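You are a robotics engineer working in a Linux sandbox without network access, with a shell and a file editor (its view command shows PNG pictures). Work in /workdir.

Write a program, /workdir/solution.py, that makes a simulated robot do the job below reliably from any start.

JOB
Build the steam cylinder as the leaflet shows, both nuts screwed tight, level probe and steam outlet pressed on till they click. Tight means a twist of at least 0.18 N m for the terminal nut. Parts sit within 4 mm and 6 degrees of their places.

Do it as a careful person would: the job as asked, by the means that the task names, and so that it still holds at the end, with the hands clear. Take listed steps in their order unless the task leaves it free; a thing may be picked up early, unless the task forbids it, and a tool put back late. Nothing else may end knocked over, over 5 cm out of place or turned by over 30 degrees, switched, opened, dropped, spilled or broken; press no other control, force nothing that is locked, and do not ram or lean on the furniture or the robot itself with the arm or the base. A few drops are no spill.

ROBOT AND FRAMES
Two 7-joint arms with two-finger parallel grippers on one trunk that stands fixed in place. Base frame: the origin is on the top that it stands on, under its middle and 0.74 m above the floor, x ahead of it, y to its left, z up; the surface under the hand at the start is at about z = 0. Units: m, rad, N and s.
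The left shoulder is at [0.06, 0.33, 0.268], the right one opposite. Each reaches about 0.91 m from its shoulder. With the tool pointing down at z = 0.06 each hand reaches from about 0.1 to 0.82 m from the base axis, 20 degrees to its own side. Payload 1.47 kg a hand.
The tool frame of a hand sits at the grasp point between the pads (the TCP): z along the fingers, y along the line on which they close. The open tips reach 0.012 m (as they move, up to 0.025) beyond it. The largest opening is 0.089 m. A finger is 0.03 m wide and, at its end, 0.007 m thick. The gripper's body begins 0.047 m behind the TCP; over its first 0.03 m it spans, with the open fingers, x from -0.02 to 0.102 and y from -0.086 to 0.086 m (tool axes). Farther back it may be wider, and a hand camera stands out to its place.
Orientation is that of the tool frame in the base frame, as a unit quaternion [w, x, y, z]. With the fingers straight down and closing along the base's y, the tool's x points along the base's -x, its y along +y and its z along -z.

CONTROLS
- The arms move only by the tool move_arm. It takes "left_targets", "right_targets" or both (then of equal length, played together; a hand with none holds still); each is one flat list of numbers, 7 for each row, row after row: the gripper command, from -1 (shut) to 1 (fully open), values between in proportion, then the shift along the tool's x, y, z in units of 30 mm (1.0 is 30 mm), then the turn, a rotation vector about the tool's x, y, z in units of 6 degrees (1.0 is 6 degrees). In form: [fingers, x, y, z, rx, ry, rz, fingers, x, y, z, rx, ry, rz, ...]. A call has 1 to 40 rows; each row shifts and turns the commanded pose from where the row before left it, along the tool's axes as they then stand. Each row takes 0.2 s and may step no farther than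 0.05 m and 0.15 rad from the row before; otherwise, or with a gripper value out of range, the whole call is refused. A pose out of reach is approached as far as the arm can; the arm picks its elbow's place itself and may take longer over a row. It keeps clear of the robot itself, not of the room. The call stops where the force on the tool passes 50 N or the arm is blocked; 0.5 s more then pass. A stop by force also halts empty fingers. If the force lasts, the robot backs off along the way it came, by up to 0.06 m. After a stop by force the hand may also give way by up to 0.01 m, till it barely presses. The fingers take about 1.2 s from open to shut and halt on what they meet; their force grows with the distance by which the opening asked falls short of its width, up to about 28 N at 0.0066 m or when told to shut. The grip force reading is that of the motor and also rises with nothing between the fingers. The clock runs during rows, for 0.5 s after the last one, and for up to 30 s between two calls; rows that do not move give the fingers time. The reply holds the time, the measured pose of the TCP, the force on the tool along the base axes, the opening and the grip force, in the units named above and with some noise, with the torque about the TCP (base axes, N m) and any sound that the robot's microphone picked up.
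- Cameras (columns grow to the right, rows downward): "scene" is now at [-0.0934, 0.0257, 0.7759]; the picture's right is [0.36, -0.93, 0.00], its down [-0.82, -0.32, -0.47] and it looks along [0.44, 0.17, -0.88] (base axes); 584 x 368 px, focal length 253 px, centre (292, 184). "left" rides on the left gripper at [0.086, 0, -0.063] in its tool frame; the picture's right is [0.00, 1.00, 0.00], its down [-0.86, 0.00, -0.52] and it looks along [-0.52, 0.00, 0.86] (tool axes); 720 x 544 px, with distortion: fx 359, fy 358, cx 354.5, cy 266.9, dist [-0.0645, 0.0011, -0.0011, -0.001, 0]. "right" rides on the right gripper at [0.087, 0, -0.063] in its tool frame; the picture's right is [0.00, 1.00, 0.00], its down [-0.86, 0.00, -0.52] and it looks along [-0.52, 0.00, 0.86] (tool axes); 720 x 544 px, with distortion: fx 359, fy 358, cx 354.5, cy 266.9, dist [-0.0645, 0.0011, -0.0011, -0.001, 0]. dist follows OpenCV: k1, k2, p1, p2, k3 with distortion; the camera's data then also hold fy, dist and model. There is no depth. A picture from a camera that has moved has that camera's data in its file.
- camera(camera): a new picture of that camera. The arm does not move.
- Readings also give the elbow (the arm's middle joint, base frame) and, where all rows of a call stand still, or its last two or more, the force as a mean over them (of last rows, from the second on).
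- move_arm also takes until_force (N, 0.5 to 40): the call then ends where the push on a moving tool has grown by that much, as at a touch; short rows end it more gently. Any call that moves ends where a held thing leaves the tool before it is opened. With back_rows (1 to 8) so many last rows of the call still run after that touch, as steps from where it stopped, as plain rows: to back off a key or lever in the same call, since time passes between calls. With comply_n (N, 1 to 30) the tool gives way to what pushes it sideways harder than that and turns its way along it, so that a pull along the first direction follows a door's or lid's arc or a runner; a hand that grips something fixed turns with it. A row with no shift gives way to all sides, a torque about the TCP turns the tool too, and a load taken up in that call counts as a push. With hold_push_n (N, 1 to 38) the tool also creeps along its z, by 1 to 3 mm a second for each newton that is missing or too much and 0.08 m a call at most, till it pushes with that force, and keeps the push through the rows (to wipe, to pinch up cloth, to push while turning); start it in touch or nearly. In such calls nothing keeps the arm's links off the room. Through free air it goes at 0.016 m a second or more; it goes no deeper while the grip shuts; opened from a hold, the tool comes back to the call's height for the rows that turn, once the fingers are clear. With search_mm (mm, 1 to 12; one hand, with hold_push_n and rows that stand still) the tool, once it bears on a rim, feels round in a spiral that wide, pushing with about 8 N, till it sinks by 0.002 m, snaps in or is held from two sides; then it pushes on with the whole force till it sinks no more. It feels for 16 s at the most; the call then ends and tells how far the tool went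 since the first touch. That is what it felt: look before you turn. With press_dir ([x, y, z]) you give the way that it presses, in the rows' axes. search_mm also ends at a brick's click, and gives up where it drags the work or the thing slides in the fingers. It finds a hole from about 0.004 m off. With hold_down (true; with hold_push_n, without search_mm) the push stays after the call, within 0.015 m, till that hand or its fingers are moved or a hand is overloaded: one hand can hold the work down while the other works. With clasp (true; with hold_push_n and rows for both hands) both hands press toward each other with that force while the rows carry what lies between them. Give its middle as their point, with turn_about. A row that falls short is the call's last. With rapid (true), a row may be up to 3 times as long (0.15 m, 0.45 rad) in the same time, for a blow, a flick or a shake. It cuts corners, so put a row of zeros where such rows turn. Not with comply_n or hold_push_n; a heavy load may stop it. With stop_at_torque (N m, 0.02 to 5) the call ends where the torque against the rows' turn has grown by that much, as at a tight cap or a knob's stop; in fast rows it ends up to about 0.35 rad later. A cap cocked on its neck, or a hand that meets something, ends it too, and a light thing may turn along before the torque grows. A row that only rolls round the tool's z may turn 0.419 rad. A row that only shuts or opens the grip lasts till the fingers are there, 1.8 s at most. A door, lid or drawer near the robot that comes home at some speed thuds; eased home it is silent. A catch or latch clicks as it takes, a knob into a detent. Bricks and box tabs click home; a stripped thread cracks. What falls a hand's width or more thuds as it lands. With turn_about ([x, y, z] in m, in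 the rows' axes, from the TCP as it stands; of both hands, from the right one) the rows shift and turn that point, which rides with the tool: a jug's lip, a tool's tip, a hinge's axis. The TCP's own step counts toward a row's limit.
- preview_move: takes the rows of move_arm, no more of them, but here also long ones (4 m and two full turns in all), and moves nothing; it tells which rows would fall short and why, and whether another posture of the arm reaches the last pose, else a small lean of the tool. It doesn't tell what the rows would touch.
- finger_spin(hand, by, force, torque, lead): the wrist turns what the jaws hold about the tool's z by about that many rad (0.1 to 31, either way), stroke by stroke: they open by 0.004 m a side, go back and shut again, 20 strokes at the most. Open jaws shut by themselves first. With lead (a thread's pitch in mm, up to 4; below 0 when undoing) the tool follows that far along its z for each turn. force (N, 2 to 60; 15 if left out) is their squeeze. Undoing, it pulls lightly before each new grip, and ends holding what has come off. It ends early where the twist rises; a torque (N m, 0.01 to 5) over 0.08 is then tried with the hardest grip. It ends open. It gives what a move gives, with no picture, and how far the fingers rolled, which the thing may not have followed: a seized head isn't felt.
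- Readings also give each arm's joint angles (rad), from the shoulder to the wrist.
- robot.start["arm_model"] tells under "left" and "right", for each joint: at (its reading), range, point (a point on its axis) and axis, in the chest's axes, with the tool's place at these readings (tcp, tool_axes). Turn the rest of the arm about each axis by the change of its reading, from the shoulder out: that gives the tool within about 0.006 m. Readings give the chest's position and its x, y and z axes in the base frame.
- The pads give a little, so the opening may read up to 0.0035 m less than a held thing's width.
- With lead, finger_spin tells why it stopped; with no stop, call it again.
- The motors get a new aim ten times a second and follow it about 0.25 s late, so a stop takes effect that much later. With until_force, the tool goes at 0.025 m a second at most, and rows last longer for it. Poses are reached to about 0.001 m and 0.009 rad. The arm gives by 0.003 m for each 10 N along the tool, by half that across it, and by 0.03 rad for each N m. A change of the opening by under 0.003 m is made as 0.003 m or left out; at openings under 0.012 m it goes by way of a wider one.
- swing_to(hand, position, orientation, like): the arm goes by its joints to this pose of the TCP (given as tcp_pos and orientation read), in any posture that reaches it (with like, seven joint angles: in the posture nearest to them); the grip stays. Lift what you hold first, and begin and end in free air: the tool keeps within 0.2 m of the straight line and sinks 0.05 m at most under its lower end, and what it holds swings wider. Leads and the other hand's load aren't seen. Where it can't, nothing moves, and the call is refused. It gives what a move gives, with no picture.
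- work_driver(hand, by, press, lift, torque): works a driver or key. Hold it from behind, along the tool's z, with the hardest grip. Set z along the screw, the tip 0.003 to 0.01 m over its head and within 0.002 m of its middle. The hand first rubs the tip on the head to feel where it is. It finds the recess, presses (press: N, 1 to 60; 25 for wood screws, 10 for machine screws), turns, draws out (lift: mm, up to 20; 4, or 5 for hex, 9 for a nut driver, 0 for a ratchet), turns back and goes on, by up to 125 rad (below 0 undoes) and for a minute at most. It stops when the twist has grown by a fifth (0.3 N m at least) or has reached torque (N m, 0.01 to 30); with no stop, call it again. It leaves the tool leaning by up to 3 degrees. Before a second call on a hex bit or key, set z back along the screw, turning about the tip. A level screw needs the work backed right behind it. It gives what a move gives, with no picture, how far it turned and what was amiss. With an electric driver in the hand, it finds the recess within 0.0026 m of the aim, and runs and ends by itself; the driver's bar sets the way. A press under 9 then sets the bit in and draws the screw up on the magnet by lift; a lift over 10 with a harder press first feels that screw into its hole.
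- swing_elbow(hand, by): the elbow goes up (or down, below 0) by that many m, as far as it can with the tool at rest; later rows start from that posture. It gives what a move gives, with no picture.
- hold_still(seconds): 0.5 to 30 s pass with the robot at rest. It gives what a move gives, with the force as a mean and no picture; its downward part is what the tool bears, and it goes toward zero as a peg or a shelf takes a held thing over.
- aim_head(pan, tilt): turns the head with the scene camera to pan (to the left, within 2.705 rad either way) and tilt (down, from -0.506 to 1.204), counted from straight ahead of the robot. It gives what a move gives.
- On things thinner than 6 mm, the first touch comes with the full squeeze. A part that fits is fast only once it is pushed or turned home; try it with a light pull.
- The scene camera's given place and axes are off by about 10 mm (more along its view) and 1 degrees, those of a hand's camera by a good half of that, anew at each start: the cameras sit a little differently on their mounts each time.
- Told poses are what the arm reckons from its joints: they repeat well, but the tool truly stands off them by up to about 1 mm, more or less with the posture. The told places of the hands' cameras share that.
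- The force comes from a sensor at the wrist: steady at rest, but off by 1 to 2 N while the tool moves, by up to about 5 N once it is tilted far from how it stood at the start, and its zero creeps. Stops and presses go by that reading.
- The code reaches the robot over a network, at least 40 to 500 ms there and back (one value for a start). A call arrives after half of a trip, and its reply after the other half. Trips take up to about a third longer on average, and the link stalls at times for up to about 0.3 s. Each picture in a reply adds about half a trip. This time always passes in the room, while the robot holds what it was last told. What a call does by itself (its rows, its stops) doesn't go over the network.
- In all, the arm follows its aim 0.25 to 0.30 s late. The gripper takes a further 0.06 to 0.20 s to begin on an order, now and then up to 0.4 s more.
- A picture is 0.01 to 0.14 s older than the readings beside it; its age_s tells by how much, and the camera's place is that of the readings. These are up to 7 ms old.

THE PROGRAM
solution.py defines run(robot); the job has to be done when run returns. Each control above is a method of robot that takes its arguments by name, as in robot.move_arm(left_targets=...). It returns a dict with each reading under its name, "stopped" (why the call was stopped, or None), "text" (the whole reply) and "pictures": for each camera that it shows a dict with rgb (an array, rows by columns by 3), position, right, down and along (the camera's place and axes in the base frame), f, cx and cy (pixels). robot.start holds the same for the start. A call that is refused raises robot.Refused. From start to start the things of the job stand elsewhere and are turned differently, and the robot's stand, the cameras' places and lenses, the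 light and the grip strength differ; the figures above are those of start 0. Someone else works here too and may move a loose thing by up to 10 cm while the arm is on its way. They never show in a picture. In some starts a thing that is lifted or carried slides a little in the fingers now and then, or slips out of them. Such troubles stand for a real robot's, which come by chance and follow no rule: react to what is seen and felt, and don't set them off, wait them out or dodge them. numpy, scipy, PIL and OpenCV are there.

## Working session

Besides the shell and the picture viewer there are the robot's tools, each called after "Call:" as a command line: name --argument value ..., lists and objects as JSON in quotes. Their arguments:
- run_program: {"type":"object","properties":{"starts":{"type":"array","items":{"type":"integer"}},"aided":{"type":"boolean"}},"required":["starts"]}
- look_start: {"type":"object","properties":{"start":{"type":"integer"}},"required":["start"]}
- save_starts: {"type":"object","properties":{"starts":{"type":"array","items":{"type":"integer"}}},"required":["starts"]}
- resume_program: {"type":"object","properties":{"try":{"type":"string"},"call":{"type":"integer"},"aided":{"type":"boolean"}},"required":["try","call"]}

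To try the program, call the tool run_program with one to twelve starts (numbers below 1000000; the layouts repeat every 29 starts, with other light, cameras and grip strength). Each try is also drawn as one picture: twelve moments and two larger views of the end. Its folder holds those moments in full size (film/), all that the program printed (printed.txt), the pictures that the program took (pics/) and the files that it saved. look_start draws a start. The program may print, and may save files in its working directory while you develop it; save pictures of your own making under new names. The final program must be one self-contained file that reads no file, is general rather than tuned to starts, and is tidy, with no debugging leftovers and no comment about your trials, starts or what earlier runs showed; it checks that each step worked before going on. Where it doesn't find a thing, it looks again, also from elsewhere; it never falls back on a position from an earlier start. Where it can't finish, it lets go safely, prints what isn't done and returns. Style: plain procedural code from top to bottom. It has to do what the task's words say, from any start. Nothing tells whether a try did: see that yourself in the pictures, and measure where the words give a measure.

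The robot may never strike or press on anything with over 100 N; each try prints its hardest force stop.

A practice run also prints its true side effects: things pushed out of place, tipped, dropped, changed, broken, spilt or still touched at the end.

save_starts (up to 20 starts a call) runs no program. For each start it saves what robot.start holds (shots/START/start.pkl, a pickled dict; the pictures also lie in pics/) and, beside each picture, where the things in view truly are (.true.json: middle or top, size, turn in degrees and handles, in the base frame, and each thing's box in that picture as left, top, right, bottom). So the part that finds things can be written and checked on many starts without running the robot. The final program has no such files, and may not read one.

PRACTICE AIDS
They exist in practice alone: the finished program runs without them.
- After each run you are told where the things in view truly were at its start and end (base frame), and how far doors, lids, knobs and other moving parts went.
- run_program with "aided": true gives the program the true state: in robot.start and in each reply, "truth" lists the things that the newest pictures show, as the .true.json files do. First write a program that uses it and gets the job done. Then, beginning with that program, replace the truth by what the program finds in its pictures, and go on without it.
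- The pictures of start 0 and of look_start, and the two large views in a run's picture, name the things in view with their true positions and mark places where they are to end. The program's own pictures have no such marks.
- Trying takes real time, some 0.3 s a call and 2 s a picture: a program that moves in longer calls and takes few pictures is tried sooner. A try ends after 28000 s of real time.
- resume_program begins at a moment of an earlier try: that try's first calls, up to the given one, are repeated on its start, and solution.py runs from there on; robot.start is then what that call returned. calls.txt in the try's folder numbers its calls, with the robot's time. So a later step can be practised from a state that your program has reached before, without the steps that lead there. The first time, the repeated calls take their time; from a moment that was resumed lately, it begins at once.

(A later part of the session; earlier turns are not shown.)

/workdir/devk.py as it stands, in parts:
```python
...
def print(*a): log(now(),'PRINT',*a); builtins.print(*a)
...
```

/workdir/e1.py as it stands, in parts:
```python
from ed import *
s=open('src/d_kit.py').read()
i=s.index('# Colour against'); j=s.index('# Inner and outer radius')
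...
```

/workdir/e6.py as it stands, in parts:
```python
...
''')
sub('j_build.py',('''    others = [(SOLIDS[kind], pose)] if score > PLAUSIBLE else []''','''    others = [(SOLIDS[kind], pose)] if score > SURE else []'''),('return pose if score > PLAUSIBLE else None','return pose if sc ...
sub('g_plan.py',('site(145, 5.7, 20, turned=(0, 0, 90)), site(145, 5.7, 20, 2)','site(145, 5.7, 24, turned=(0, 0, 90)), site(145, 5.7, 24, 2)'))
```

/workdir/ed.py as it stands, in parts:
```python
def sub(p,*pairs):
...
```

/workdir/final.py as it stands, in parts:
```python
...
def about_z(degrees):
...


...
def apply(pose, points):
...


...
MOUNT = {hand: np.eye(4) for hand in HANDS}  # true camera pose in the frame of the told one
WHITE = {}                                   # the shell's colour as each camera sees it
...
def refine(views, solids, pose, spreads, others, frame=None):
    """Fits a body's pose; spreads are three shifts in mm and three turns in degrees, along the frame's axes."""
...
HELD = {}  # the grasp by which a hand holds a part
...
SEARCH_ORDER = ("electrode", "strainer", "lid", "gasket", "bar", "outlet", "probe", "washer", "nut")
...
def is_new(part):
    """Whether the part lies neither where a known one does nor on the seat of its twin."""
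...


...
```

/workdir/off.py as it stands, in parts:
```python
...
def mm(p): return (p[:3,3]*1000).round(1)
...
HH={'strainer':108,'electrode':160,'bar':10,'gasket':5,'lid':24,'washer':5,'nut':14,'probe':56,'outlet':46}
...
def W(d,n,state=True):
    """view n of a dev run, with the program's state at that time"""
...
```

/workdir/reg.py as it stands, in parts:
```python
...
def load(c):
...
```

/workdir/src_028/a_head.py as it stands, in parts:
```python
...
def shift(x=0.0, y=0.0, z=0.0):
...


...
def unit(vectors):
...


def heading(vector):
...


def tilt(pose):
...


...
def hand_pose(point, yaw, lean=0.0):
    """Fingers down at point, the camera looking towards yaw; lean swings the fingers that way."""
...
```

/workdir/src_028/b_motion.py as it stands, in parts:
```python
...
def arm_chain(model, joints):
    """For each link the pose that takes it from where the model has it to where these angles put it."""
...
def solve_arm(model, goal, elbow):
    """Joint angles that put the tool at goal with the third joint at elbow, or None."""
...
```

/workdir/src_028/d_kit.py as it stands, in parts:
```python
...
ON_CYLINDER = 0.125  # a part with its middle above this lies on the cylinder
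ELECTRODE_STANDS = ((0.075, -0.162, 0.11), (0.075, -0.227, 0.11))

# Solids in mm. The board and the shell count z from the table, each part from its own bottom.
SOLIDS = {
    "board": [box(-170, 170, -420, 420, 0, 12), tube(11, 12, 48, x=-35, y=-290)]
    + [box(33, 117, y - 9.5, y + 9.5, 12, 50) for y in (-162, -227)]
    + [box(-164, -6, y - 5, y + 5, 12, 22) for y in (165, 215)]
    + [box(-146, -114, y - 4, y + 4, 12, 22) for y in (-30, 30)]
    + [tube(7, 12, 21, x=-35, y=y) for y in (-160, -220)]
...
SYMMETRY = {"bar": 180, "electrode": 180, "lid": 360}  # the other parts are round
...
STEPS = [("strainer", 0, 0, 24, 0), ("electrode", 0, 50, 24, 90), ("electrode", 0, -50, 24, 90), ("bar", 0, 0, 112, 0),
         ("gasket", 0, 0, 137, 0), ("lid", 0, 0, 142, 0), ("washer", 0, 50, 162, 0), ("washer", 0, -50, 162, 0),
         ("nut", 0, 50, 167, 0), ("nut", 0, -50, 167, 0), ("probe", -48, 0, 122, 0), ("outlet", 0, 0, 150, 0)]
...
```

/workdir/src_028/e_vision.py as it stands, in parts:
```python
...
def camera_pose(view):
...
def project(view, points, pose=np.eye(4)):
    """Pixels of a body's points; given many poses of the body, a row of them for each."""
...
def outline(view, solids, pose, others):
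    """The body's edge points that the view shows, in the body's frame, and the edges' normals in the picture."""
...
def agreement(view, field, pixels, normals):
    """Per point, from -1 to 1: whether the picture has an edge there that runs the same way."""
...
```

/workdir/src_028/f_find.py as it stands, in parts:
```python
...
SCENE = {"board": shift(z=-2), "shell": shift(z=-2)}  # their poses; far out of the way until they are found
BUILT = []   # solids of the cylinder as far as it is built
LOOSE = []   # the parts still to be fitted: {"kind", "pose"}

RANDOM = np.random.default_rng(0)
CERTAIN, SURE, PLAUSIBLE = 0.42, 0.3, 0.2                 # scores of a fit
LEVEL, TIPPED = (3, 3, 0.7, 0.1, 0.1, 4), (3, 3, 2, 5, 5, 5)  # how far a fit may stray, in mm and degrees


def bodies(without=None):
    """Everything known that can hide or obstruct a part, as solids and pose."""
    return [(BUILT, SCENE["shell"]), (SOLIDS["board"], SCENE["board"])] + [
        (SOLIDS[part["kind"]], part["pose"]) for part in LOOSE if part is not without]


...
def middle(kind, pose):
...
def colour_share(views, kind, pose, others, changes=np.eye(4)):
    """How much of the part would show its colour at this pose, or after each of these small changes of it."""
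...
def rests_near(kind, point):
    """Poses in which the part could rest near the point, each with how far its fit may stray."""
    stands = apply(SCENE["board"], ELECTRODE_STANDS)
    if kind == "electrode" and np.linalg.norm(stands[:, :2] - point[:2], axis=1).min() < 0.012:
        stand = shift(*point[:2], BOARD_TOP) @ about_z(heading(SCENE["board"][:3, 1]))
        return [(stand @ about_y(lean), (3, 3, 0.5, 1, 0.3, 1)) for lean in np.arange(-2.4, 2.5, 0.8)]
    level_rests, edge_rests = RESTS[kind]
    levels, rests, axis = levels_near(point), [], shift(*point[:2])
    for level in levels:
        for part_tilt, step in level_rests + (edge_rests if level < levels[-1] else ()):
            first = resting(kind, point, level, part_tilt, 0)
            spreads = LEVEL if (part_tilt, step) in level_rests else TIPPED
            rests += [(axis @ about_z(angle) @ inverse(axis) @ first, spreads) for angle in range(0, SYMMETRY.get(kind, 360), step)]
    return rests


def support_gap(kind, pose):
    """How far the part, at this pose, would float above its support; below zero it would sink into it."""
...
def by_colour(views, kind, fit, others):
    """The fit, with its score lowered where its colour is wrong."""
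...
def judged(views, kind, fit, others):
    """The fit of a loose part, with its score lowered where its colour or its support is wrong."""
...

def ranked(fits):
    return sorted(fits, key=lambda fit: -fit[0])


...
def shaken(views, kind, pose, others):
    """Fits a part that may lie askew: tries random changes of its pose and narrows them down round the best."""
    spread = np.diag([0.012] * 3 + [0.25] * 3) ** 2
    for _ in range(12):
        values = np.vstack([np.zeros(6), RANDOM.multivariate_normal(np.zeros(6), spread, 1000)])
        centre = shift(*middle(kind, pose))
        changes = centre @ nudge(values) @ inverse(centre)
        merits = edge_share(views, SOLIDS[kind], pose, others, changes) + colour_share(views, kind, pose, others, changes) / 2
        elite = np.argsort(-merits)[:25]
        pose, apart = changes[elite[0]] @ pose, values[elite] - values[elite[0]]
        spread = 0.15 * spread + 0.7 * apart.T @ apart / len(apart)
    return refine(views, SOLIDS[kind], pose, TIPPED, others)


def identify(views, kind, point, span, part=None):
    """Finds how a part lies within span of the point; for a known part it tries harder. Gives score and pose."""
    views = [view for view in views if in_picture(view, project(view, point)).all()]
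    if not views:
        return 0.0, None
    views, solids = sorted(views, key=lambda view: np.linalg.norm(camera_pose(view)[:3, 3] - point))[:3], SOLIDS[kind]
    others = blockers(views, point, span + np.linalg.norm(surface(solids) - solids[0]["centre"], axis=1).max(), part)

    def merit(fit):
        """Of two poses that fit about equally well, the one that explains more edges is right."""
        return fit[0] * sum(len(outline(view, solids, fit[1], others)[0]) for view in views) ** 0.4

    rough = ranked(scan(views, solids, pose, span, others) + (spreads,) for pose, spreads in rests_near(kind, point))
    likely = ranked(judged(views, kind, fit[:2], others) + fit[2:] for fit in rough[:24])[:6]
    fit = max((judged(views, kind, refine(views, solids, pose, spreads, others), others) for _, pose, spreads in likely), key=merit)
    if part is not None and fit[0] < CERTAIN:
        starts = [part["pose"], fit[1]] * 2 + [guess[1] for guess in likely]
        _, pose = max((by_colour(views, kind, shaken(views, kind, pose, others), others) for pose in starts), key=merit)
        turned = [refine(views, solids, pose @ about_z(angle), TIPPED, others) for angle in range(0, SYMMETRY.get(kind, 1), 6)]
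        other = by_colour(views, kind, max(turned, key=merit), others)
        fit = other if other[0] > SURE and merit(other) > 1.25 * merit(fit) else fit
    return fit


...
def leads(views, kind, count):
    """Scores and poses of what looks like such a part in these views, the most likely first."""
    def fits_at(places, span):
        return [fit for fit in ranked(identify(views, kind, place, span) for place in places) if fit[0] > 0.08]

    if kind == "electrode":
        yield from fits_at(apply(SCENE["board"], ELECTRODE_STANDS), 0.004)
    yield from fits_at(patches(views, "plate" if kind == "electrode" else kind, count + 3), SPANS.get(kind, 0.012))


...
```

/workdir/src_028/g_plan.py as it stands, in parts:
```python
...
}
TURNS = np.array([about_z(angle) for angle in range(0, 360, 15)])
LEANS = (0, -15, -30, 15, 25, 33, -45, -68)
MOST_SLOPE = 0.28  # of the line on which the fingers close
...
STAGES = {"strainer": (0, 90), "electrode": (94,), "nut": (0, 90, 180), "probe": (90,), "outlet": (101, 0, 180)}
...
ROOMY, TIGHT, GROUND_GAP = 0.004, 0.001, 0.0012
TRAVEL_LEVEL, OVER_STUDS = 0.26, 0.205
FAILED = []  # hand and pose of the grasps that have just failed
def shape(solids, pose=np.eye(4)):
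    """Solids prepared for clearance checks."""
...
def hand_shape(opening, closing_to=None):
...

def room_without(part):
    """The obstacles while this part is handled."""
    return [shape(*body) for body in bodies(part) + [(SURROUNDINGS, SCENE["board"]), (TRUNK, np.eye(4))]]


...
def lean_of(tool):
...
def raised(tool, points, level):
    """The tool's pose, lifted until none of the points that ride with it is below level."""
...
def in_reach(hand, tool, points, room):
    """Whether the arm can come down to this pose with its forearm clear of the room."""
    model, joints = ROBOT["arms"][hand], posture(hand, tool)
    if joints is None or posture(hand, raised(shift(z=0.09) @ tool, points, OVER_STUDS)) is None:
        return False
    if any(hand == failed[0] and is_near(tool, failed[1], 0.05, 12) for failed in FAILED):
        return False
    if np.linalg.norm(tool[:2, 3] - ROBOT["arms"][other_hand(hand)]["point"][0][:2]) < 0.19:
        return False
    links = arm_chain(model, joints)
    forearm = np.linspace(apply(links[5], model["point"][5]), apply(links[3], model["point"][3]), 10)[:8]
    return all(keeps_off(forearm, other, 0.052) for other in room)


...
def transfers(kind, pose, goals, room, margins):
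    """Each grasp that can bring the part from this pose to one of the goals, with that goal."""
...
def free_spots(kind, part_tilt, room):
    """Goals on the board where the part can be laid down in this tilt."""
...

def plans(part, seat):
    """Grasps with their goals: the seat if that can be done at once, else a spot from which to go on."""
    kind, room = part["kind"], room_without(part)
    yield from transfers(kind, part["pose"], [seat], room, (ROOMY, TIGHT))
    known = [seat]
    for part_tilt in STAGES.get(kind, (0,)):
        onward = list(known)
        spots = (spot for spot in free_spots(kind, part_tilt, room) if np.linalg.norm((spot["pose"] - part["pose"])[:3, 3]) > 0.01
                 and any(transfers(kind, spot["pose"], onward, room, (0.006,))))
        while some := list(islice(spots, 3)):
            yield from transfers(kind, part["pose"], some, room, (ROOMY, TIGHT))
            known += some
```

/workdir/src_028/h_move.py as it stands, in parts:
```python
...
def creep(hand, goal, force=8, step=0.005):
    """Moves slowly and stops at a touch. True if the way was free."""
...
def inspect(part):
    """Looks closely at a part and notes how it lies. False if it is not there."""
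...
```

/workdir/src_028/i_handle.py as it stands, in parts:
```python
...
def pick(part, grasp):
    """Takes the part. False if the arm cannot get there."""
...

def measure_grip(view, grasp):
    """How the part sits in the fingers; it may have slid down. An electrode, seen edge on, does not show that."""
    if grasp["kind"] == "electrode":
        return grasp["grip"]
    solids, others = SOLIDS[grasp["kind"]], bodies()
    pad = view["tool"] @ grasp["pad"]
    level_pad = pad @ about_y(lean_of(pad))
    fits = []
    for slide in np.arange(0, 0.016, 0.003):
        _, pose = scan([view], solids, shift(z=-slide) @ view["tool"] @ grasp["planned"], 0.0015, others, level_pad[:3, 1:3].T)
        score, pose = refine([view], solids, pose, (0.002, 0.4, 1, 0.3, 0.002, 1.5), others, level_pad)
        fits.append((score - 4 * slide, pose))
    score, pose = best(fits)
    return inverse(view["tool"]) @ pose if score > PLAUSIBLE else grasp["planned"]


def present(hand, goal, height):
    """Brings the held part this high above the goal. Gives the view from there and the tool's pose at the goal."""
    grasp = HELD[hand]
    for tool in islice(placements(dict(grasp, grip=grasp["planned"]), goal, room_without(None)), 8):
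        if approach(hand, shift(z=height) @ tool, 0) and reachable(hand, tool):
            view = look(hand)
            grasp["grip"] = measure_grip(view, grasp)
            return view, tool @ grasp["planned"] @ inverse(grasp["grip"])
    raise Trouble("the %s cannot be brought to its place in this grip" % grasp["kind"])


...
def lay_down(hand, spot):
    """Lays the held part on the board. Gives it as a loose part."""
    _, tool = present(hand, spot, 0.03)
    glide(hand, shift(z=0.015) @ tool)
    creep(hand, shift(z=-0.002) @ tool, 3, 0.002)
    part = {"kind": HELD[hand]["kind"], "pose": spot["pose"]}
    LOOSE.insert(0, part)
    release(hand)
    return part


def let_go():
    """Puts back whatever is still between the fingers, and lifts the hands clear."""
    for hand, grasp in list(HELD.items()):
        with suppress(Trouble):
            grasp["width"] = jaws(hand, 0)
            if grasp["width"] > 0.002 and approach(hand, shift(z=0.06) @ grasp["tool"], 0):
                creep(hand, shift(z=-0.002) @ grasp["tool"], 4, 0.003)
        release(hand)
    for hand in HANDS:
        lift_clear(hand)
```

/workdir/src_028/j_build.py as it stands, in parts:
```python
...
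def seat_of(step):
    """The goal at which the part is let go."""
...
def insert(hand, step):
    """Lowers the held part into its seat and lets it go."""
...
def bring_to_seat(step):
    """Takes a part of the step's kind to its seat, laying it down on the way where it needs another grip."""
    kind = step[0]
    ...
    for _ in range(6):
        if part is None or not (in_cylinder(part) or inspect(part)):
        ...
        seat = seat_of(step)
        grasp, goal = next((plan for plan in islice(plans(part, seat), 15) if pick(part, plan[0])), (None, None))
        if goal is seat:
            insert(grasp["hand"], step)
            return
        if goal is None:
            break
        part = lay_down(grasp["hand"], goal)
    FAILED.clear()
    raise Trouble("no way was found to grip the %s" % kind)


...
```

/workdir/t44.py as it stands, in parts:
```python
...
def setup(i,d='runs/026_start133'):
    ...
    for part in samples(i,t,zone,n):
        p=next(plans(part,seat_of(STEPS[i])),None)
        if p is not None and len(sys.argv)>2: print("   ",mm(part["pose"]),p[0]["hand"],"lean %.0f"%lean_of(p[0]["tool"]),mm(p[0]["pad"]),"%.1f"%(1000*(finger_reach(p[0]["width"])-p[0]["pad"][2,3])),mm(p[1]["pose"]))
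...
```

```bash
cd /workdir && cat > t48.py <<'E'
from reg import *
import collections
DIRS=np.array([np.cos(np.arange(0,np.pi,.26)),np.sin(np.arange(0,np.pi,.26))])
def pinned(views,solids,pose,others):
    matched,total=0,2
    for view in views:
        points,normals=outline(view,solids,pose,others)
        weights=(unit(normals@camera_pose(view)[:2,:2].T)@DIRS)**4
        matched=matched+agreement(view,'sharp',project(view,points,pose),normals)@weights
        total=total+weights.sum(0)
    return (matched/total).min()
O=[]
for r in pickle.load(open('fits_true.pkl','rb'))+pickle.load(open('fits_false.pkl','rb')):
    views=[W(r['d'],n) for n in r['ns']]; LOOSE[:]=r['loose']; k,p=r['k'],r['p']; S=SOLIDS[k]
    oth=bodies()
    n=[len(outline(v,S,p,oth)[0]) for v in views]
    O.append((r['tag'],k,r['s'],pinned(views,S,p,oth),colour_share(views,k,p,oth),support_gap(k,p)*1000,np.linalg.norm(middle(k,p)-r['pt'])*1000,min(n),tilt(p),r['d'][5:],r['ns']))
pickle.dump(O,open('t48.pkl','wb'))
for k in HH:
    a=np.array([o[2:8] for o in O if o[0]=='true' and o[1]==k])
    if len(a): print(k,len(a),'min',a.min(0),'med',np.median(a,0),'max',a.max(0))
for o in O:
    if o[0]=='odd' or (o[0]=='false' and o[2]>.2 and o[3]>0.03): print('%s %s s%.2f pin%.2f col%.2f gap%.0f d%.0f n%d t%.0f %s %s'%o)
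print(sum(o[0]=='false' for o in O),sum(o[0]=='false' and o[2]>.2 for o in O))
E
python3 t48.py
```

```text
strainer 26 min [  0.18   0.21   0.95  -2.34   9.93 134.  ] med [  0.26   0.72   0.97   0.08  10.01 170.5 ] max [  0.64   0.76   0.99   0.56  12.14 186.  ]
electrode 35 min [  0.38   0.45   1.    -9.5   17.7  193.  ] med [  0.44   0.54   1.    -9.45  17.83 210.  ] max [  0.51   0.63   1.    -8.25  18.17 224.  ]
bar 39 min [  0.23   0.42   0.8   -2.14   0.03 219.  ] med [  0.26   0.74   0.99   1.01   0.06 235.  ] max [  0.69   0.79   0.99   1.45   9.7  366.  ]
gasket 12 min [  0.27   0.62   0.69  -0.79   0.05 297.  ] med [  0.3    0.87   0.99  -0.05   0.09 306.  ] max [  0.76   0.89   0.99   0.43   3.76 308.  ]
lid 11 min [  0.16   0.49   0.99   0.56   9.15 397.  ] med [  0.25   0.7    0.99   0.79   9.2  409.  ] max [  0.28   0.74   0.99   1.19   9.33 420.  ]
washer 24 min [ 0.14  0.11  0.76 -1.74  0.11 50.  ] med [ 0.16  0.19  0.98 -1.22  4.52 55.  ] max [ 0.53  0.74  0.99  1.05  6.52 69.  ]
nut 44 min [ 0.16  0.05  0.5  -3.04  1.61 56.  ] med [ 0.23  0.69  0.97  0.11  2.   72.  ] max [  0.58   0.78   0.99   0.67  13.49 112.  ]
probe 30 min [ 0.13  0.21  0.85 -0.4  15.62 73.  ] med [ 0.19  0.42  0.95  0.47 17.12 83.  ] max [ 0.5   0.54  0.99  1.4  18.01 92.  ]
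outlet 22 min [  0.16   0.06   0.66  -1.56   5.87 177.  ] med [  0.21   0.5    0.82  -0.14   6.31 198.  ] max [  0.49   0.66   0.98   0.85  19.05 213.  ]
odd probe s0.39 pin0.17 col0.68 gap-1 d1 n53 t106 023_start103 [61, 62]
odd probe s0.45 pin0.37 col0.89 gap-1 d0 n62 t104 023_start103 [55, 56]
odd probe s0.46 pin0.47 col0.85 gap-1 d0 n90 t103 023_start103 [90, 91]
odd probe s0.43 pin0.33 col0.84 gap-0 d1 n90 t106 023_start103 [89, 90]
odd nut s0.55 pin0.62 col0.93 gap0 d0 n58 t60 023_start106 [77, 78]
odd nut s0.51 pin0.49 col0.95 gap-1 d0 n58 t60 023_start106 [76, 77]
odd nut s0.51 pin0.41 col0.96 gap-0 d0 n86 t69 023_start112 [75, 76]
odd nut s0.48 pin0.65 col0.99 gap1 d0 n75 t65 023_start112 [84, 85]
odd outlet s0.54 pin0.64 col0.91 gap-0 d0 n199 t78 023_start92 [99, 100]
odd outlet s0.49 pin0.55 col0.88 gap-1 d0 n199 t78 023_start92 [100, 101]
odd nut s0.53 pin0.69 col0.87 gap-1 d0 n73 t60 023_start98 [156, 157]
odd nut s0.53 pin0.66 col0.87 gap-1 d0 n74 t61 023_start98 [145, 146]
odd outlet s0.44 pin0.49 col0.62 gap2 d2 n186 t109 026_start124 [86, 87]
odd outlet s0.53 pin0.67 col0.80 gap-0 d2 n210 t109 026_start124 [97, 98]
odd gasket s0.74 pin0.87 col0.99 gap-0 d0 n308 t0 026_start133 [52, 53]
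odd gasket s0.69 pin0.86 col0.96 gap-0 d0 n270 t0 026_start133 [53, 54]
odd gasket s0.64 pin0.81 col0.99 gap-5 d13 n295 t20 027_start129 [160, 161]
odd gasket s0.65 pin0.82 col0.99 gap-4 d12 n294 t20 027_start129 [176, 177]
odd outlet s0.44 pin0.51 col0.66 gap-0 d0 n216 t128 027_start131 [360, 361]
odd outlet s0.51 pin0.63 col0.57 gap1 d0 n237 t128 027_start131 [361, 362]
odd bar s0.69 pin0.80 col0.97 gap1 d14 n387 t12 027_start131 [167, 168]
odd bar s0.61 pin0.78 col0.99 gap1 d12 n372 t12 027_start131 [176, 177]
odd nut s0.35 pin0.38 col0.42 gap1 d5 n65 t21 027_start134 [351, 352]
odd bar s0.63 pin0.74 col0.98 gap-6 d16 n184 t20 027_start134 [227, 228]
odd bar s0.63 pin0.75 col0.98 gap-5 d17 n186 t20 027_start134 [249, 250]
odd bar s0.61 pin0.65 col0.98 gap-7 d18 n325 t17 027_start136 [128, 129]
odd bar s0.65 pin0.67 col0.98 gap-7 d17 n325 t17 027_start136 [108, 109]
odd bar s0.68 pin0.76 col0.98 gap-6 d25 n314 t15 027_start136 [406, 407]
odd bar s0.69 pin0.77 col0.99 gap-6 d24 n303 t15 027_start136 [428, 429]
odd lid s0.53 pin0.67 col0.99 gap-2 d0 n289 t0 027_start136 [318, 319]
odd lid s0.61 pin0.76 col0.99 gap-2 d0 n362 t0 027_start136 [273, 274]
odd nut s0.65 pin0.77 col0.99 gap-3 d18 n65 t28 027_start136 [357, 358]
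odd nut s0.65 pin0.77 col0.99 gap-2 d16 n62 t28 027_start136 [358, 359]
odd bar s0.68 pin0.74 col0.99 gap-6 d25 n307 t15 027_start136 [437, 438]
odd bar s0.65 pin0.76 col0.99 gap-6 d25 n307 t15 027_start136 [438, 439]
odd nut s0.63 pin0.67 col0.88 gap-4 d10 n5 t22 027_start136 [467, 468]
odd lid s0.51 pin0.61 col0.87 gap-3 d0 n360 t0 027_start136 [487, 488]
odd lid s0.51 pin0.60 col0.97 gap-4 d0 n350 t0 027_start136 [488, 489]
odd washer s0.43 pin0.37 col0.57 gap-1 d0 n66 t90 027_start137 [258, 259]
odd washer s0.42 pin0.31 col0.56 gap-0 d0 n66 t90 027_start137 [226, 227]
odd gasket s0.68 pin0.85 col0.99 gap-1 d4 n297 t14 027_start137 [371, 372]
odd gasket s0.70 pin0.86 col0.99 gap-1 d4 n298 t14 027_start137 [362, 363]
odd gasket s0.68 pin0.80 col0.98 gap-3 d12 n92 t17 027_start137 [889, 890]
odd gasket s0.68 pin0.78 col0.99 gap-3 d12 n104 t17 027_start137 [888, 889]
false nut s0.25 pin0.35 col0.57 gap0 d0 n39 t180 028_start165 [71, 72]
false electrode s0.42 pin0.19 col1.00 gap2 d19 n114 t122 028_start166 [15, 16]
false electrode s0.23 pin0.03 col1.00 gap-0 d6 n101 t94 028_start167 [103, 104]
false electrode s0.25 pin0.26 col1.00 gap0 d0 n171 t94 028_start160 [37, 38]
false electrode s0.36 pin0.19 col1.00 gap-2 d44 n21 t120 028_start163 [13, 14]
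false nut s0.47 pin0.10 col0.65 gap9 d30 n8 t90 028_start166 [15, 16]
false electrode s0.44 pin0.19 col1.00 gap79 d144 n25 t150 028_start167 [103, 104]
false probe s0.31 pin0.43 col0.35 gap-6 d11 n32 t52 028_start166 [61, 62]
false electrode s0.22 pin0.13 col1.00 gap-0 d0 n170 t94 028_start152 [109, 110]
false electrode s0.32 pin0.14 col1.00 gap-7 d22 n129 t94 028_start168 [101, 102]
false nut s0.28 pin0.03 col0.76 gap0 d1 n69 t90 028_start152 [63, 64]
false electrode s0.25 pin0.04 col1.00 gap0 d2 n99 t94 028_start167 [95, 96]
false nut s0.25 pin0.35 col0.57 gap0 d0 n39 t180 028_start165 [71, 72]
false electrode s0.21 pin0.21 col1.00 gap-1 d2 n219 t94 028_start159 [50, 51]
false washer s0.27 pin0.14 col0.97 gap-0 d1 n28 t90 028_start166 [33, 34]
false nut s0.35 pin0.14 col0.79 gap-3 d3 n63 t74 028_start152 [19, 20]
false nut s0.23 pin0.13 col0.51 gap-0 d8 n48 t180 028_start168 [89, 90]
false electrode s0.21 pin0.21 col1.00 gap-1 d2 n219 t94 028_start159 [50, 51]
false nut s0.25 pin0.35 col0.57 gap0 d0 n39 t180 028_start165 [71, 72]
false electrode s0.30 pin0.10 col1.00 gap-2 d44 n125 t90 028_start169 [34, 35]
108 53
```

```bash
cd /workdir && cp -r src src_028b && python3 - <<'E'
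from ed import *
sub('src/f_find.py',('''def ranked(fits):''','''def weakest_match(views, solids, pose, others):
    """How well the body's edges match in the direction in which they do worst; a mere straight line fails this."""
    matched, count = 0, 2
    for view in views:
        points, normals = outline(view, solids, pose, others)
        weights = (unit(normals @ camera_pose(view)[:2, :2].T) @ TURNS[:12, :2, 0].T) ** 4
        matched, count = matched + agreement(view, "sharp", project(view, points, pose), normals) @ weights, count + weights.sum(axis=0)
    return (matched / count).min()


def ranked(fits):'''),
('''    fit = max((judged(views, kind, refine(views, solids, pose, spreads, others), others) for _, pose, spreads in likely), key=merit)
''','''    fit = max((fitted(judged, pose, spreads) for _, pose, spreads in likely), key=merit)
'''),
('''    def merit(fit):''','''    def fitted(judge, pose, spreads):
        score, pose = judge(views, kind, refine(views, solids, pose, spreads, others), others)
        return min(score, 1.3 * weakest_match(views, solids, pose, others)), pose

    def merit(fit):'''),
('''        _, pose = max((by_colour(views, kind, shaken(views, kind, pose, others), others) for pose in starts), key=merit)
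        turned = [refine(views, solids, pose @ about_z(angle), TIPPED, others) for angle in range(0, SYMMETRY.get(kind, 1), 6)]
        other = by_colour(views, kind, max(turned, key=merit), others)
        fit = other if other[0] > SURE and merit(other) > 1.25 * merit(fit) else fit
''','''        _, pose = max((fitted(by_colour, shaken(views, kind, pose, others), TIPPED) for pose in starts), key=merit)
        other = max((fitted(by_colour, pose @ about_z(angle), TIPPED) for angle in range(0, SYMMETRY.get(kind, 1), 6)), key=merit)
        if other[0] > SURE and merit(other) > 1.25 * merit(fit) and abs(support_gap(kind, other[1])) < 0.012:
            return other
'''),
('''        spread = 0.15 * spread + 0.7 * apart.T @ apart / len(apart)
    return refine(views, SOLIDS[kind], pose, TIPPED, others)''','''        spread = 0.15 * spread + 0.7 * apart.T @ apart / len(apart)
    return pose'''),
('''"""Fits a part that may lie askew: tries''','''"""The pose of a part that may lie askew: tries'''),
('''    stands = apply(SCENE["board"], ELECTRODE_STANDS)
''','''    stands = apply(SCENE["board"], HOLDERS["electrode"])
'''),
('''    if kind == "electrode":
        yield from fits_at(apply(SCENE["board"], ELECTRODE_STANDS), 0.004)
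''','''    if kind in HOLDERS:
        yield from fits_at(apply(SCENE["board"], HOLDERS[kind]), 0.004)
'''))
sub('src/d_kit.py',('''ELECTRODE_STANDS = ((0.075, -0.162, 0.11), (0.075, -0.227, 0.11))
''','''
# Where the board's holders bear parts; these places are searched first.
HOLDERS = {"electrode": ((0.075, -0.162, 0.11), (0.075, -0.227, 0.11)), "washer": ((-0.035, -0.16, 0.024), (-0.035, -0.22, 0.024))}
'''))
sub('src/g_plan.py',('''TURNS = np.array([about_z(angle) for angle in range(0, 360, 15)])
''',''))
sub('src/f_find.py',('''RANDOM = np.random.default_rng(0)
''','''RANDOM = np.random.default_rng(0)
TURNS = np.array([about_z(angle) for angle in range(0, 360, 15)])
'''))
E
grep -n ELECTRODE_STANDS *.py src/*.py | grep -v final.py
cat > t49.py <<'E'
# far-view leads of every kind against the truth
from off import *
ds=sorted(glob.glob('runs/02[3-8]_start*'))[int(sys.argv[1])::2]
import re
for d in ds:
    if not os.path.exists(d+'/state00.pkl') or not os.path.exists(d+'/v008.pkl'): continue
    views=[W(d,n) for n in (1,2,7,8)]
    m,w,sc,b,lo,_,_=pickle.load(open(d+'/state00.pkl','rb')); MOUNT.update(m); WHITE.update(w); SCENE.update(sc); BUILT[:]=b; LOOSE.clear(); HELD.clear()
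    truth={(t['name'],tuple(np.round(t['centre'],2))):t for v in views for t in v['truth']}.values(); o=[]
    for k in SEARCH_ORDER:
        n=[s[0] for s in STEPS].count(k); got=0
        for i,(s,p) in enumerate(leads(views,k,n)):
            part={'kind':k,'pose':p}
            if not is_new(part): continue
            c=apply(p,[0,0,HH[k]/2000]); e=min([np.linalg.norm(c-t['centre']) for t in truth if k in t['name']]+[1])
            ok=e<.025
            if not ok: o.append('FALSE %s %.2f'%(k,s))
            else:
                LOOSE.append(part); got+=1
                if s<SURE or e>.004: o.append('%s %.2f e%.0f'%(k,s,e*1000))
                if got==n: break
        if got<n: o.append('MISSED '+k)
    print(d[5:],'; '.join(o),flush=True)
E
(timeout 570 python3 t49.py 0 > a.txt 2>&1 &) ; timeout 570 python3 t49.py 1 > b.txt 2>&1; sleep 8; cat a.txt b.txt
```

```text
e3.py:67:        yield from ranked(apply(SCENE["board"], ELECTRODE_STANDS), 0.004)
e6.py:151:        yield from fits_at(apply(SCENE["board"], ELECTRODE_STANDS), 0.004)
src/d_kit.py:6:ELECTRODE_STANDS = ((0.075, -0.162, 0.11), (0.075, -0.227, 0.11))
src/f_find.py:82:    stands = apply(SCENE["board"], ELECTRODE_STANDS)
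src/f_find.py:190:        yield from fits_at(apply(SCENE["board"], ELECTRODE_STANDS), 0.004)
023_start103 
023_start112 
023_start88 nut 0.20 e2
023_start91 
023_start94 electrode 0.29 e2; strainer 0.35 e4
023_start98 
026_start124 
026_start142 
027_start129 electrode 0.29 e2
027_start131 
027_start136 
028_start146 electrode 0.26 e1; nut 0.20 e5
028_start158 
028_start160 
028_start163 electrode 0.30 e2
028_start166 
028_start168 
023_start106 
023_start114 
023_start90 
023_start92 electrode 0.30 e2
023_start97 
023_start99 
026_start133 probe 0.38 e8
026_start144 electrode 0.29 e1; nut 0.20 e4
027_start130 
027_start134 electrode 0.29 e1; probe 0.26 e2
027_start137 
028_start152 strainer 0.28 e1
028_start159 electrode 0.27 e2; probe 0.29 e2
028_start161 electrode 0.25 e2; FALSE washer 0.20; FALSE washer 0.17; FALSE washer 0.17; FALSE washer 0.16; FALSE washer 0.15; MISSED washer
028_start165 
028_start167 electrode 0.29 e1; FALSE probe 0.41; FALSE probe 0.11; MISSED probe
028_start169 Traceback (most recent call last):
  File "<stdin>", line 2, in <module>
  File "/workdir/ed.py", line 3, in sub
    s=open(p).read()
      ~~~~^^^
FileNotFoundError: [Errno 2] No such file or directory: '/workdir/src/src/f_find.py'
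```

```bash
cd /workdir && cp a.txt a0.txt; cp b.txt b0.txt; python3 - <<'E'
from ed import *
sub('f_find.py',('''def ranked(fits):''','''def weakest_match(views, solids, pose, others):
    """How well the body's edges match in the direction in which they do worst; a mere straight line fails this."""
    matched, count = 0, 2
    for view in views:
        points, normals = outline(view, solids, pose, others)
        weights = (unit(normals @ camera_pose(view)[:2, :2].T) @ TURNS[:12, :2, 0].T) ** 4
        matched = matched + agreement(view, "sharp", project(view, points, pose), normals) @ weights
        count = count + weights.sum(axis=0)
    return (matched / count).min()


def ranked(fits):'''),
('''    fit = max((judged(views, kind, refine(views, solids, pose, spreads, others), others) for _, pose, spreads in likely), key=merit)
''','''    fit = max((fitted(judged, pose, spreads) for _, pose, spreads in likely), key=merit)
'''),
('''    def merit(fit):''','''    def fitted(judge, pose, spreads):
        score, pose = judge(views, kind, refine(views, solids, pose, spreads, others), others)
        return min(score, 1.3 * weakest_match(views, solids, pose, others)), pose

    def merit(fit):'''),
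('''        _, pose = max((by_colour(views, kind, shaken(views, kind, pose, others), others) for pose in starts), key=merit)
        turned = [refine(views, solids, pose @ about_z(angle), TIPPED, others) for angle in range(0, SYMMETRY.get(kind, 1), 6)]
        other = by_colour(views, kind, max(turned, key=merit), others)
        fit = other if other[0] > SURE and merit(other) > 1.25 * merit(fit) else fit
''','''        _, pose = max((fitted(by_colour, shaken(views, kind, pose, others), TIPPED) for pose in starts), key=merit)
        other = max((fitted(by_colour, pose @ about_z(angle), TIPPED) for angle in range(0, SYMMETRY.get(kind, 1), 6)), key=merit)
        if other[0] > SURE and merit(other) > 1.25 * merit(fit) and abs(support_gap(kind, other[1])) < 0.012:
            return other
'''),
('''        spread = 0.15 * spread + 0.7 * apart.T @ apart / len(apart)
    return refine(views, SOLIDS[kind], pose, TIPPED, others)''','''        spread = 0.15 * spread + 0.7 * apart.T @ apart / len(apart)
    return pose'''),
('''"""Fits a part that may lie askew: tries''','''"""The pose of a part that may lie askew: tries'''),
('''    stands = apply(SCENE["board"], ELECTRODE_STANDS)
''','''    stands = apply(SCENE["board"], HOLDERS["electrode"])
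'''),
('''    if kind == "electrode":
        yield from fits_at(apply(SCENE["board"], ELECTRODE_STANDS), 0.004)
''','''    if kind in HOLDERS:
        yield from fits_at(apply(SCENE["board"], HOLDERS[kind]), 0.004)
'''),
('''RANDOM = np.random.default_rng(0)
''','''RANDOM = np.random.default_rng(0)
TURNS = np.array([about_z(angle) for angle in range(0, 360, 15)])
'''))
sub('d_kit.py',('''ELECTRODE_STANDS = ((0.075, -0.162, 0.11), (0.075, -0.227, 0.11))
''','''
# Where the board's holders bear parts; these places are searched first.
HOLDERS = {"electrode": ((0.075, -0.162, 0.11), (0.075, -0.227, 0.11)),
           "washer": ((-0.035, -0.16, 0.024), (-0.035, -0.22, 0.024))}
'''))
sub('g_plan.py',('''TURNS = np.array([about_z(angle) for angle in range(0, 360, 15)])
''',''))
E
grep -n ELECTRODE_STANDS src/*.py mock.py devk.py
(timeout 570 python3 t49.py 0 > a.txt 2>&1 &) ; timeout 570 python3 t49.py 1 > b.txt 2>&1; sleep 8; cat a.txt b.txt
```

```text
023_start103 
023_start112 
023_start88 nut 0.20 e2
023_start91 
023_start94 electrode 0.29 e2; strainer 0.35 e4
023_start98 nut 0.25 e3
026_start124 
026_start142 
027_start129 electrode 0.29 e2
027_start131 
027_start136 
028_start146 electrode 0.26 e1; nut 0.20 e5
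028_start158 
028_start160 
028_start163 electrode 0.30 e2
028_start166 
028_start168 
023_start106 nut 0.25 e2
023_start114 
023_start90 
023_start92 electrode 0.30 e2
023_start97 
023_start99 probe 0.29 e1
026_start133 probe 0.26 e3
026_start144 electrode 0.29 e1; nut 0.20 e4
027_start130 
027_start134 electrode 0.29 e1; probe 0.26 e2
027_start137 
028_start152 strainer 0.28 e1
028_start159 electrode 0.27 e2; probe 0.29 e2
028_start161 electrode 0.25 e2
028_start165 
028_start167 electrode 0.29 e1
028_start169 
```

```bash
cd /workdir && (python3 t21.py 0 > a.txt 2>&1; python3 t39.py 0 >> a.txt 2>&1) & cd /workdir; grep -h "stretched" runs/02[3-8]*/log.txt | sed -E 's/.*PREVIEW (\w+) \[([^]]*)\] y(\S+) l(\S+) .*short by ([0-9.]+) m.*/\1 \2 \3 \4 \5/' | sort | uniq | head -70 > st.txt; python3 - <<'E'
from t44 import *
for l in open('st.txt'):
    a=l.replace(',','').split()
    try: h=a[0]; x,y,z,yaw,lean,sh=map(float,a[1:])
    except: continue
    g=hand_pose(np.array([x,y,z])/1000,yaw,lean); j=solve_arm(ROBOT['arms'][h],g,0)
    w=apply(arm_chain(ROBOT['arms'][h],j)[5],ROBOT['arms'][h]['point'][5]) if j is not None else None
    print(l.strip(),None if j is None else (round(j[3],2),round(np.linalg.norm(w-ROBOT['arms'][h]['point'][1]),3)))
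E
grep -h " q \[" runs/028*/calls.log | sed -E 's/.* q \[[^,]*, [^,]*, [^,]*, ([^,]*),.*/\1/' | sort -n | uniq -c | head
```

```text
left 442.0, -279.1, 288.0 0 15 0.024 None
left 442.0, -279.1, 288.0 0 15 0.029 None
left 445.8, -228.9, 285.0 45 -0 0.023 None
left 447.9, -228.1, 285.0 44 0 0.024 None
left 448.2, -227.0, 285.0 45 0 0.02 None
left 448.9, -179.2, 288.0 -180 15 0.035 None
left 450.4, -225.9, 258.0 -150 15 0.01 None
left 450.4, -225.9, 258.0 -150 15 0.013 None
left 450.4, -225.9, 288.0 -150 15 0.008 None
left 450.4, -225.9, 288.0 -150 15 0.01 None
left 450.5, -132.7, 288.0 -210 15 0.008 None
left 451.6, -224.2, 288.0 -150 15 0.041 None
left 459.8, -216.0, 285.0 45 0 0.013 None
left 460.1, -175.3, 258.8 -165 22 0.01 None
left 460.1, -175.3, 258.8 -165 22 0.013 None
left 460.1, -175.3, 288.8 -165 22 0.008 None
left 460.1, -175.3, 288.8 -165 22 0.014 None
left 460.2, -217.2, 285.0 44 0 0.019 None
left 466.9, -208.3, 285.0 -135 -0 0.01 None
right 305.1, 196.0, 295.6 -85 22 0.006 None
right 305.1, 196.0, 295.6 -85 22 0.007 None
right 306.8, 194.1, 288.8 -88 22 0.009 None
right 307.2, 194.9, 288.8 -92 22 0.014 None
right 307.2, 194.9, 288.8 -92 22 0.015 None
right 307.2, 197.9, 288.8 -89 22 0.016 None
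right 320.0, 190.4, 295.9 -140 22 0.014 None
right 320.0, 190.4, 295.9 -140 22 0.015 None
right 320.3, 189.0, 295.6 -145 22 0.008 None
right 320.3, 189.0, 295.6 -145 22 0.01 None
right 347.2, 228.6, 389.3 -180 -0 0.02 None
right 347.2, 228.6, 389.3 -180 -0 0.022 None
right 353.0, 147.3, 289.2 -82 33 0.011 None
right 354.1, 229.8, 385.5 -0 -0 0.023 None
right 354.1, 229.8, 385.5 -0 -0 0.026 None
right 354.1, 229.8, 385.5 -180 -0 0.021 None
right 354.1, 229.8, 385.5 -180 -0 0.024 None
right 354.1, 229.8, 385.5 -180 -0 0.026 None
right 354.3, 230.6, 385.4 -180 -0 0.021 None
right 354.3, 230.6, 385.4 -180 -0 0.022 None
right 354.3, 230.6, 385.4 -180 -0 0.025 None
right 355.3, 279.5, 285.0 -113 0 0.017 None
right 371.0, 180.5, 289.1 -180 33 0.02 None
right 371.8, 45.1, 284.7 46 -68 0.009 None
right 467.7, -154.6, 287.0 45 -68 0.008 None
right 471.0, -156.6, 286.2 45 -68 0.009 None
right 471.3, -156.2, 286.0 45 -68 0.011 None
right 473.4, -157.5, 286.3 47 -68 0.011 None
      1 21
      1 25
      2 27
      1 30
      2 31
      1 34
      2 35
      1 36
      3 37
      2 38
```

```bash
cd /workdir && python3 - <<'E'
from ed import *
sub('f_find.py',('''def bodies(without=None):
    """Everything known that can hide or obstruct a part, as solids and pose."""
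    return [(BUILT, SCENE["shell"]), (SOLIDS["board"], SCENE["board"])] + [
        (SOLIDS[part["kind"]], part["pose"]) for part in LOOSE if part is not without]''','''def bodies(*without):
    """Everything known that can hide or obstruct a part, as solids and pose."""
    return [(BUILT, SCENE["shell"]), (SOLIDS["board"], SCENE["board"])] + [
        (SOLIDS[part["kind"]], part["pose"]) for part in LOOSE if not any(part is other for other in without)]'''))
sub('g_plan.py',('''def room_without(part):
    """The obstacles while this part is handled."""
    return [shape(*body) for body in bodies(part) + [''','''def obstacles(*without):
    """All that the hands must keep off, but for these parts."""
    return [shape(*body) for body in bodies(*without) + ['''),
('''points, OVER_STUDS)) is None''','''points, OVER_STUDS + 0.025)) is None'''),
('''def plans(part, seat):''','''def plans(part, seat, room):'''),
('''    kind, room = part["kind"], room_without(part)
''','''    kind = part["kind"]
'''))
import glob
for f in glob.glob('src/*.py'):
    s=open(f).read(); s=s.replace('room_without(None)','obstacles()').replace('room_without(','obstacles('); open(f,'w').write(s)
sub('i_handle.py',('''    creep(hand, shift(z=-0.002) @ tool, 3, 0.002)
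    part = {''','''    fingers_free = raised(shift(z=-0.002) @ tool, hand_shape(HELD[hand]["width"])["points"], BOARD_TOP + GROUND_GAP)
    creep(hand, fingers_free, 3, 0.002)
    part = {'''),
('''def measure_grip(''','''def pick_by_plan(part, options):
    """Takes the part by the first of these plans that works out. Gives the hand and the goal."""
    return next(((grasp["hand"], goal) for grasp, goal in islice(options, 15) if pick(part, grasp)), (None, None))


def measure_grip('''),
('''def let_go():''','''def make_room(part, seat):
    """Lays aside the part that is in the way of gripping this one. False if there is none, or no way to."""
    for other in sorted(LOOSE, key=lambda other: np.linalg.norm(middle(**other) - middle(**part)))[1:3]:
        if any(plans(part, seat, obstacles(part, other))) and inspect(other):
            kind, room = other["kind"], obstacles(other)
            spots = [spot for part_tilt in STAGES.get(kind, (0,)) for spot in free_spots(kind, part_tilt, room)
                     if np.linalg.norm(middle(kind, spot["pose"]) - middle(**part)) > 0.14]
            hand, spot = pick_by_plan(other, transfers(kind, other["pose"], spots, room, (ROOMY, TIGHT)))
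            if hand:
                lay_down(hand, spot)
                return True
    return False


def let_go():'''))
sub('j_build.py',('''        grasp, goal = next((plan for plan in islice(plans(part, seat), 15) if pick(part, plan[0])), (None, None))
        if goal is seat:
            insert(grasp["hand"], step)
            return
        if goal is None:
            break
        part = lay_down(grasp["hand"], goal)
''','''        hand, goal = pick_by_plan(part, plans(part, seat, obstacles(part)))
        if goal is seat:
            insert(hand, step)
            return
        if hand:
            part = lay_down(hand, goal)
        elif FAILED or not make_room(part, seat):
            break
'''))
E
sed -i 's/plans(part,seat_of(STEPS\[i\]))/plans(part,seat_of(STEPS[i]),obstacles(part))/' t44.py; grep -n "room_without\|plans(" *.py | grep -v "^final\|^e[0-9]"; cat mock.py; cat a.txt
```

```text
t23.py:10:room=room_without(part)
t40.py:10:    for g,goal in islice(plans(part,seat),2): print('    ',g['hand'],mm(g['tool']),'lean %.0f slope %.2f'%(lean_of(g['tool']),g['tool'][2,1]),'seat' if goal is seat else mm(goal['pose']),'open %.4f'%g['opening'],'%.0f s'%(time.time()-t0))
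t44.py:21:        p=next(plans(part,seat_of(STEPS[i]),obstacles(part)),None)
t45.py:7:    for g,goal in islice(plans(part,seat_of(STEPS[3])),12):
t8.py:30:              pl=next(plans(part,seat),None)
t8.py:32:              g,goal=pl; tl=next(placements(g,goal,room_without(part)))
# kinematic mock: control flow and planning only; vision is replaced by the truth
import sys,os,glob,pickle,time
for f in sorted(glob.glob('/workdir/src/*.py')): exec(compile(open(f).read(),f,'exec'))
sys.path.insert(0,'/workdir'); from tab import load
LAY=int(sys.argv[1]); st=pickle.load(open('/workdir/shots/0/start.pkl','rb')); th=load(LAY)
HH={'strainer':108,'electrode':160,'bar':10,'gasket':5,'lid':24,'washer':5,'nut':14,'probe':56,'outlet':46}
src=open('/workdir/t8h.py').read(); exec(src[src.index('NAMES='):src.index('def setup')])
WORLD=[{'kind':k,'pose':true_pose(k,t)} for k,n in NAMES.items() for t in th.get(n,[])]
SH=shift(*th['cylinder shell'][0]['centre'][:2])
class Robot:
    Refused=type('Refused',(Exception,),{})
    start=st
    def __init__(s): s.p={}; s.w={h:FULL_OPENING for h in HANDS}; s.t=0; s.held={}; s.n=0
    def reply(s,**k):
        r=dict(stopped=None,text='',time_s=s.t,pictures={}); s.n+=1
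        for h in HANDS:
            p=s.p.setdefault(h,tool_pose(h)); x,y,z,w=Rotation.from_matrix(p[:3,:3]).as_quat()
            r.update({h+'_tcp_pos':p[:3,3].copy(),h+'_orientation':[w,x,y,z],h+'_gripper_width':s.w[h],h+'_wrist_force':[0,0,0],h+'_joint angles':(lambda j:[0]*7 if j is None else j)(posture(h,p))})
            if h in s.held: s.held[h][0]['pose']=p@s.held[h][1]
        r.update(k); return r
    def preview_move(s,**k): return {'text':'every row is in reach'}
    def swing_to(s,hand,position,orientation,like):
        w,x,y,z=orientation; p=shift(*position); p[:3,:3]=Rotation.from_quat([x,y,z,w]).as_matrix(); s.p[hand]=p; s.t+=2.5; return s.reply()
    def hold_still(s,seconds): s.t+=seconds; return s.reply()
    def camera(s,camera): return s.reply(pictures={camera:st['pictures'][camera]})
    def finger_spin(s,hand,**k): s.t+=150; return s.reply(stopped='torque',**{'fingers rolled':15})
    def move_arm(s,**k):
        h='left' if 'left_targets' in k else 'right'; rows=np.reshape(k[h+'_targets'],(-1,7)); p=s.p.setdefault(h,tool_pose(h))
        for r in rows:
            assert np.linalg.norm(r[1:4])*.03<=.05 and np.linalg.norm(r[4:])*np.radians(6)<=.15,r
            p=p@shift(*(r[1:4]*.03))@turn(r[4:]*np.radians(6)); s.t+=max(.2,np.linalg.norm(r[1:4])*.03/.025*('until_force' in k))
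        s.p[h]=p; s.t+=.8; w=(rows[-1,0]+1)/2*FULL_OPENING
        if w>0: s.held.pop(h,None); s.w[h]=w
        elif h not in s.held:
            s.w[h]=0
            if LAST and is_near(LAST[0]['tool'],p,.004,3):
                g=LAST.pop(); part=near(g['kind'],middle(g['kind'],g['tool']@g['grip'])); s.held[h]=(part,inverse(p)@part['pose']); s.w[h]=g['width']
        return s.reply(text='heard: snap' if 'stop_at_torque' in k else '')
LAST=[]
def near(kind,point): return min((p for p in WORLD if p['kind']==kind),key=lambda p:np.linalg.norm(middle(kind,p['pose'])-point))
def make_view(hand,picture,tool,opening): return dict(lens=None,hand=hand,tool=tool,opening=opening)
def find_shell(v): return .6,SH
def calibrate(h,a,b): SCENE.update(shell=SH,board=SH); return .6
def leads(v,kind,n): return [(.5,p['pose']) for p in WORLD if p['kind']==kind and np.linalg.norm((p['pose']-SH)[:2,3])>.08]
def identify(v,kind,point,*a): assert v; return .5,near(kind,point)['pose']
def follow(v,s,pose,*a): assert v; return .5,pose
def refine(v,s,pose,*a): return .5,pose
def by_colour(v,k,f,o): return f
def measure_grip(v,g): return g['grip']
cd0=come_down_on
def come_down_on(part,g):
    print('   %4.0f %3.0fs %s %s y%.0f l%.0f w%.0f'%(ROBOT['robot'].t,time.process_time(),part['kind'],g['hand'],heading(g['tool'][:3,1])-90,lean_of(g['tool']),g.get('width',0)*1000)); LAST[:]=[g] if 'grip' in g else []; return cd0(part,g)
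SAVE=False; os.makedirs('/tmp/mk%d'%LAY,exist_ok=True); os.chdir('/tmp/mk%d'%LAY); open('log.txt','w'); open('calls.log','w')
if len(sys.argv)>2:
    mg0=measure_grip
    def measure_grip(v,g): BEST.append(0); return mg0(v,g)
    exec(open('/workdir/devk.py').read())
r=Robot(); run(r); print('layout',LAY,'robot time %.0f'%r.t,'calls',r.n,'cpu %.0f'%time.process_time())
```

```bash
cd /workdir && python3 - <<'E'
from ed import *
sub('i_handle.py',('''    """Lays aside the part that is in the way of gripping this one. False if there is none, or no way to."""''','''    """Looks closely at a part that is in the way of gripping this one, and lays it aside. True if the way is then free."""'''),
('''                return True
    return False


def let_go''','''                break
    return any(plans(part, seat, obstacles(part)))


def let_go'''))
sub('j_build.py',('elif FAILED or not make_room','elif not make_room'))
E
cat > t45.py <<'E'
from t44 import *
d='runs/028_start167'
views=[W(d,n) for n in (1,2,7,8)]
setup(3,d); LOOSE[:]=[p for p in LOOSE if p['kind']!='probe']
s,p=next(leads(views,'probe',1)); other={'kind':'probe','pose':p}; LOOSE.append(other); print(s,mm(p),tilt(p),heading(p[:3,2]))
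part=next(p for p in LOOSE if p['kind']=='bar')
def show(it):
    t0=time.time()
    for g,goal in islice(it,5):
        print(g['hand'],'y%.0f l%.0f'%(heading(g['tool'][:3,1])-90,lean_of(g['tool'])),mm(g['tool']),g['opening'],mm(g['pad']),mm(goal['pose']))
    print('--',time.time()-t0)
show(plans(part,seat_of(STEPS[3]),obstacles(part)))
for dx,dy in ((0,0),(.004,0),(.008,-.01),(0.008,-.02),(.03,-.04)):
    other['pose']=shift(dx,dy)@p; print(dx,dy,any(plans(part,seat_of(STEPS[3]),obstacles(part))))
    room=obstacles(other); spots=list(free_spots('probe',90,room))
    show(islice(transfers('probe',other['pose'],spots,room,(ROOMY,TIGHT)),2))
E
python3 t45.py; cat a.txt
```

```text
Traceback (most recent call last):
  File "/workdir/t45.py", line 5, in <module>
    s,p=next(leads(views,'probe',1)); other={'kind':'probe','pose':p}; LOOSE.append(other); print(s,mm(p),tilt(p),heading(p[:3,2]))
        ~~~~^^^^^^^^^^^^^^^^^^^^^^^^
  File "/workdir/src/f_find.py", line 207, in leads
    yield from fits_at(patches(views, "plate" if kind == "electrode" else kind, count + 3), SPANS.get(kind, 0.012))
                       ~~~~~~~^^^^^^^^^^^^^^^^^^^^^^^^^^^^^^^^^^^^^^^^^^^^^^^^^^^^^^^^^^^^
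  File "/workdir/src/f_find.py", line 187, in patches
    votes = sum(coloured(view, kind, project(view, points)) & view["ground"] for view in views) / (sum(view["ground"] for view in views) + 0.3)
            ~~~^^^^^^^^^^^^^^^^^^^^^^^^^^^^^^^^^^^^^^^^^^^^^^^^^^^^^^^^^^^^^^^^^^^^^^^^^^^^^^^^
  File "/workdir/src/f_find.py", line 187, in <genexpr>
    votes = sum(coloured(view, kind, project(view, points)) & view["ground"] for view in views) / (sum(view["ground"] for view in views) + 0.3)
                ~~~~~~~~^^^^^^^^^^^^^^^^^^^^^^^^^^^^^^^^^^^
  File "/workdir/src/f_find.py", line 37, in coloured
    red, green, blue = np.moveaxis(np.log((sample(view["image"], pixels) + 1) / WHITE[view["hand"]]), -1, 0)
                                                                                ~~~~~^^^^^^^^^^^^^^
KeyError: 'right'
```

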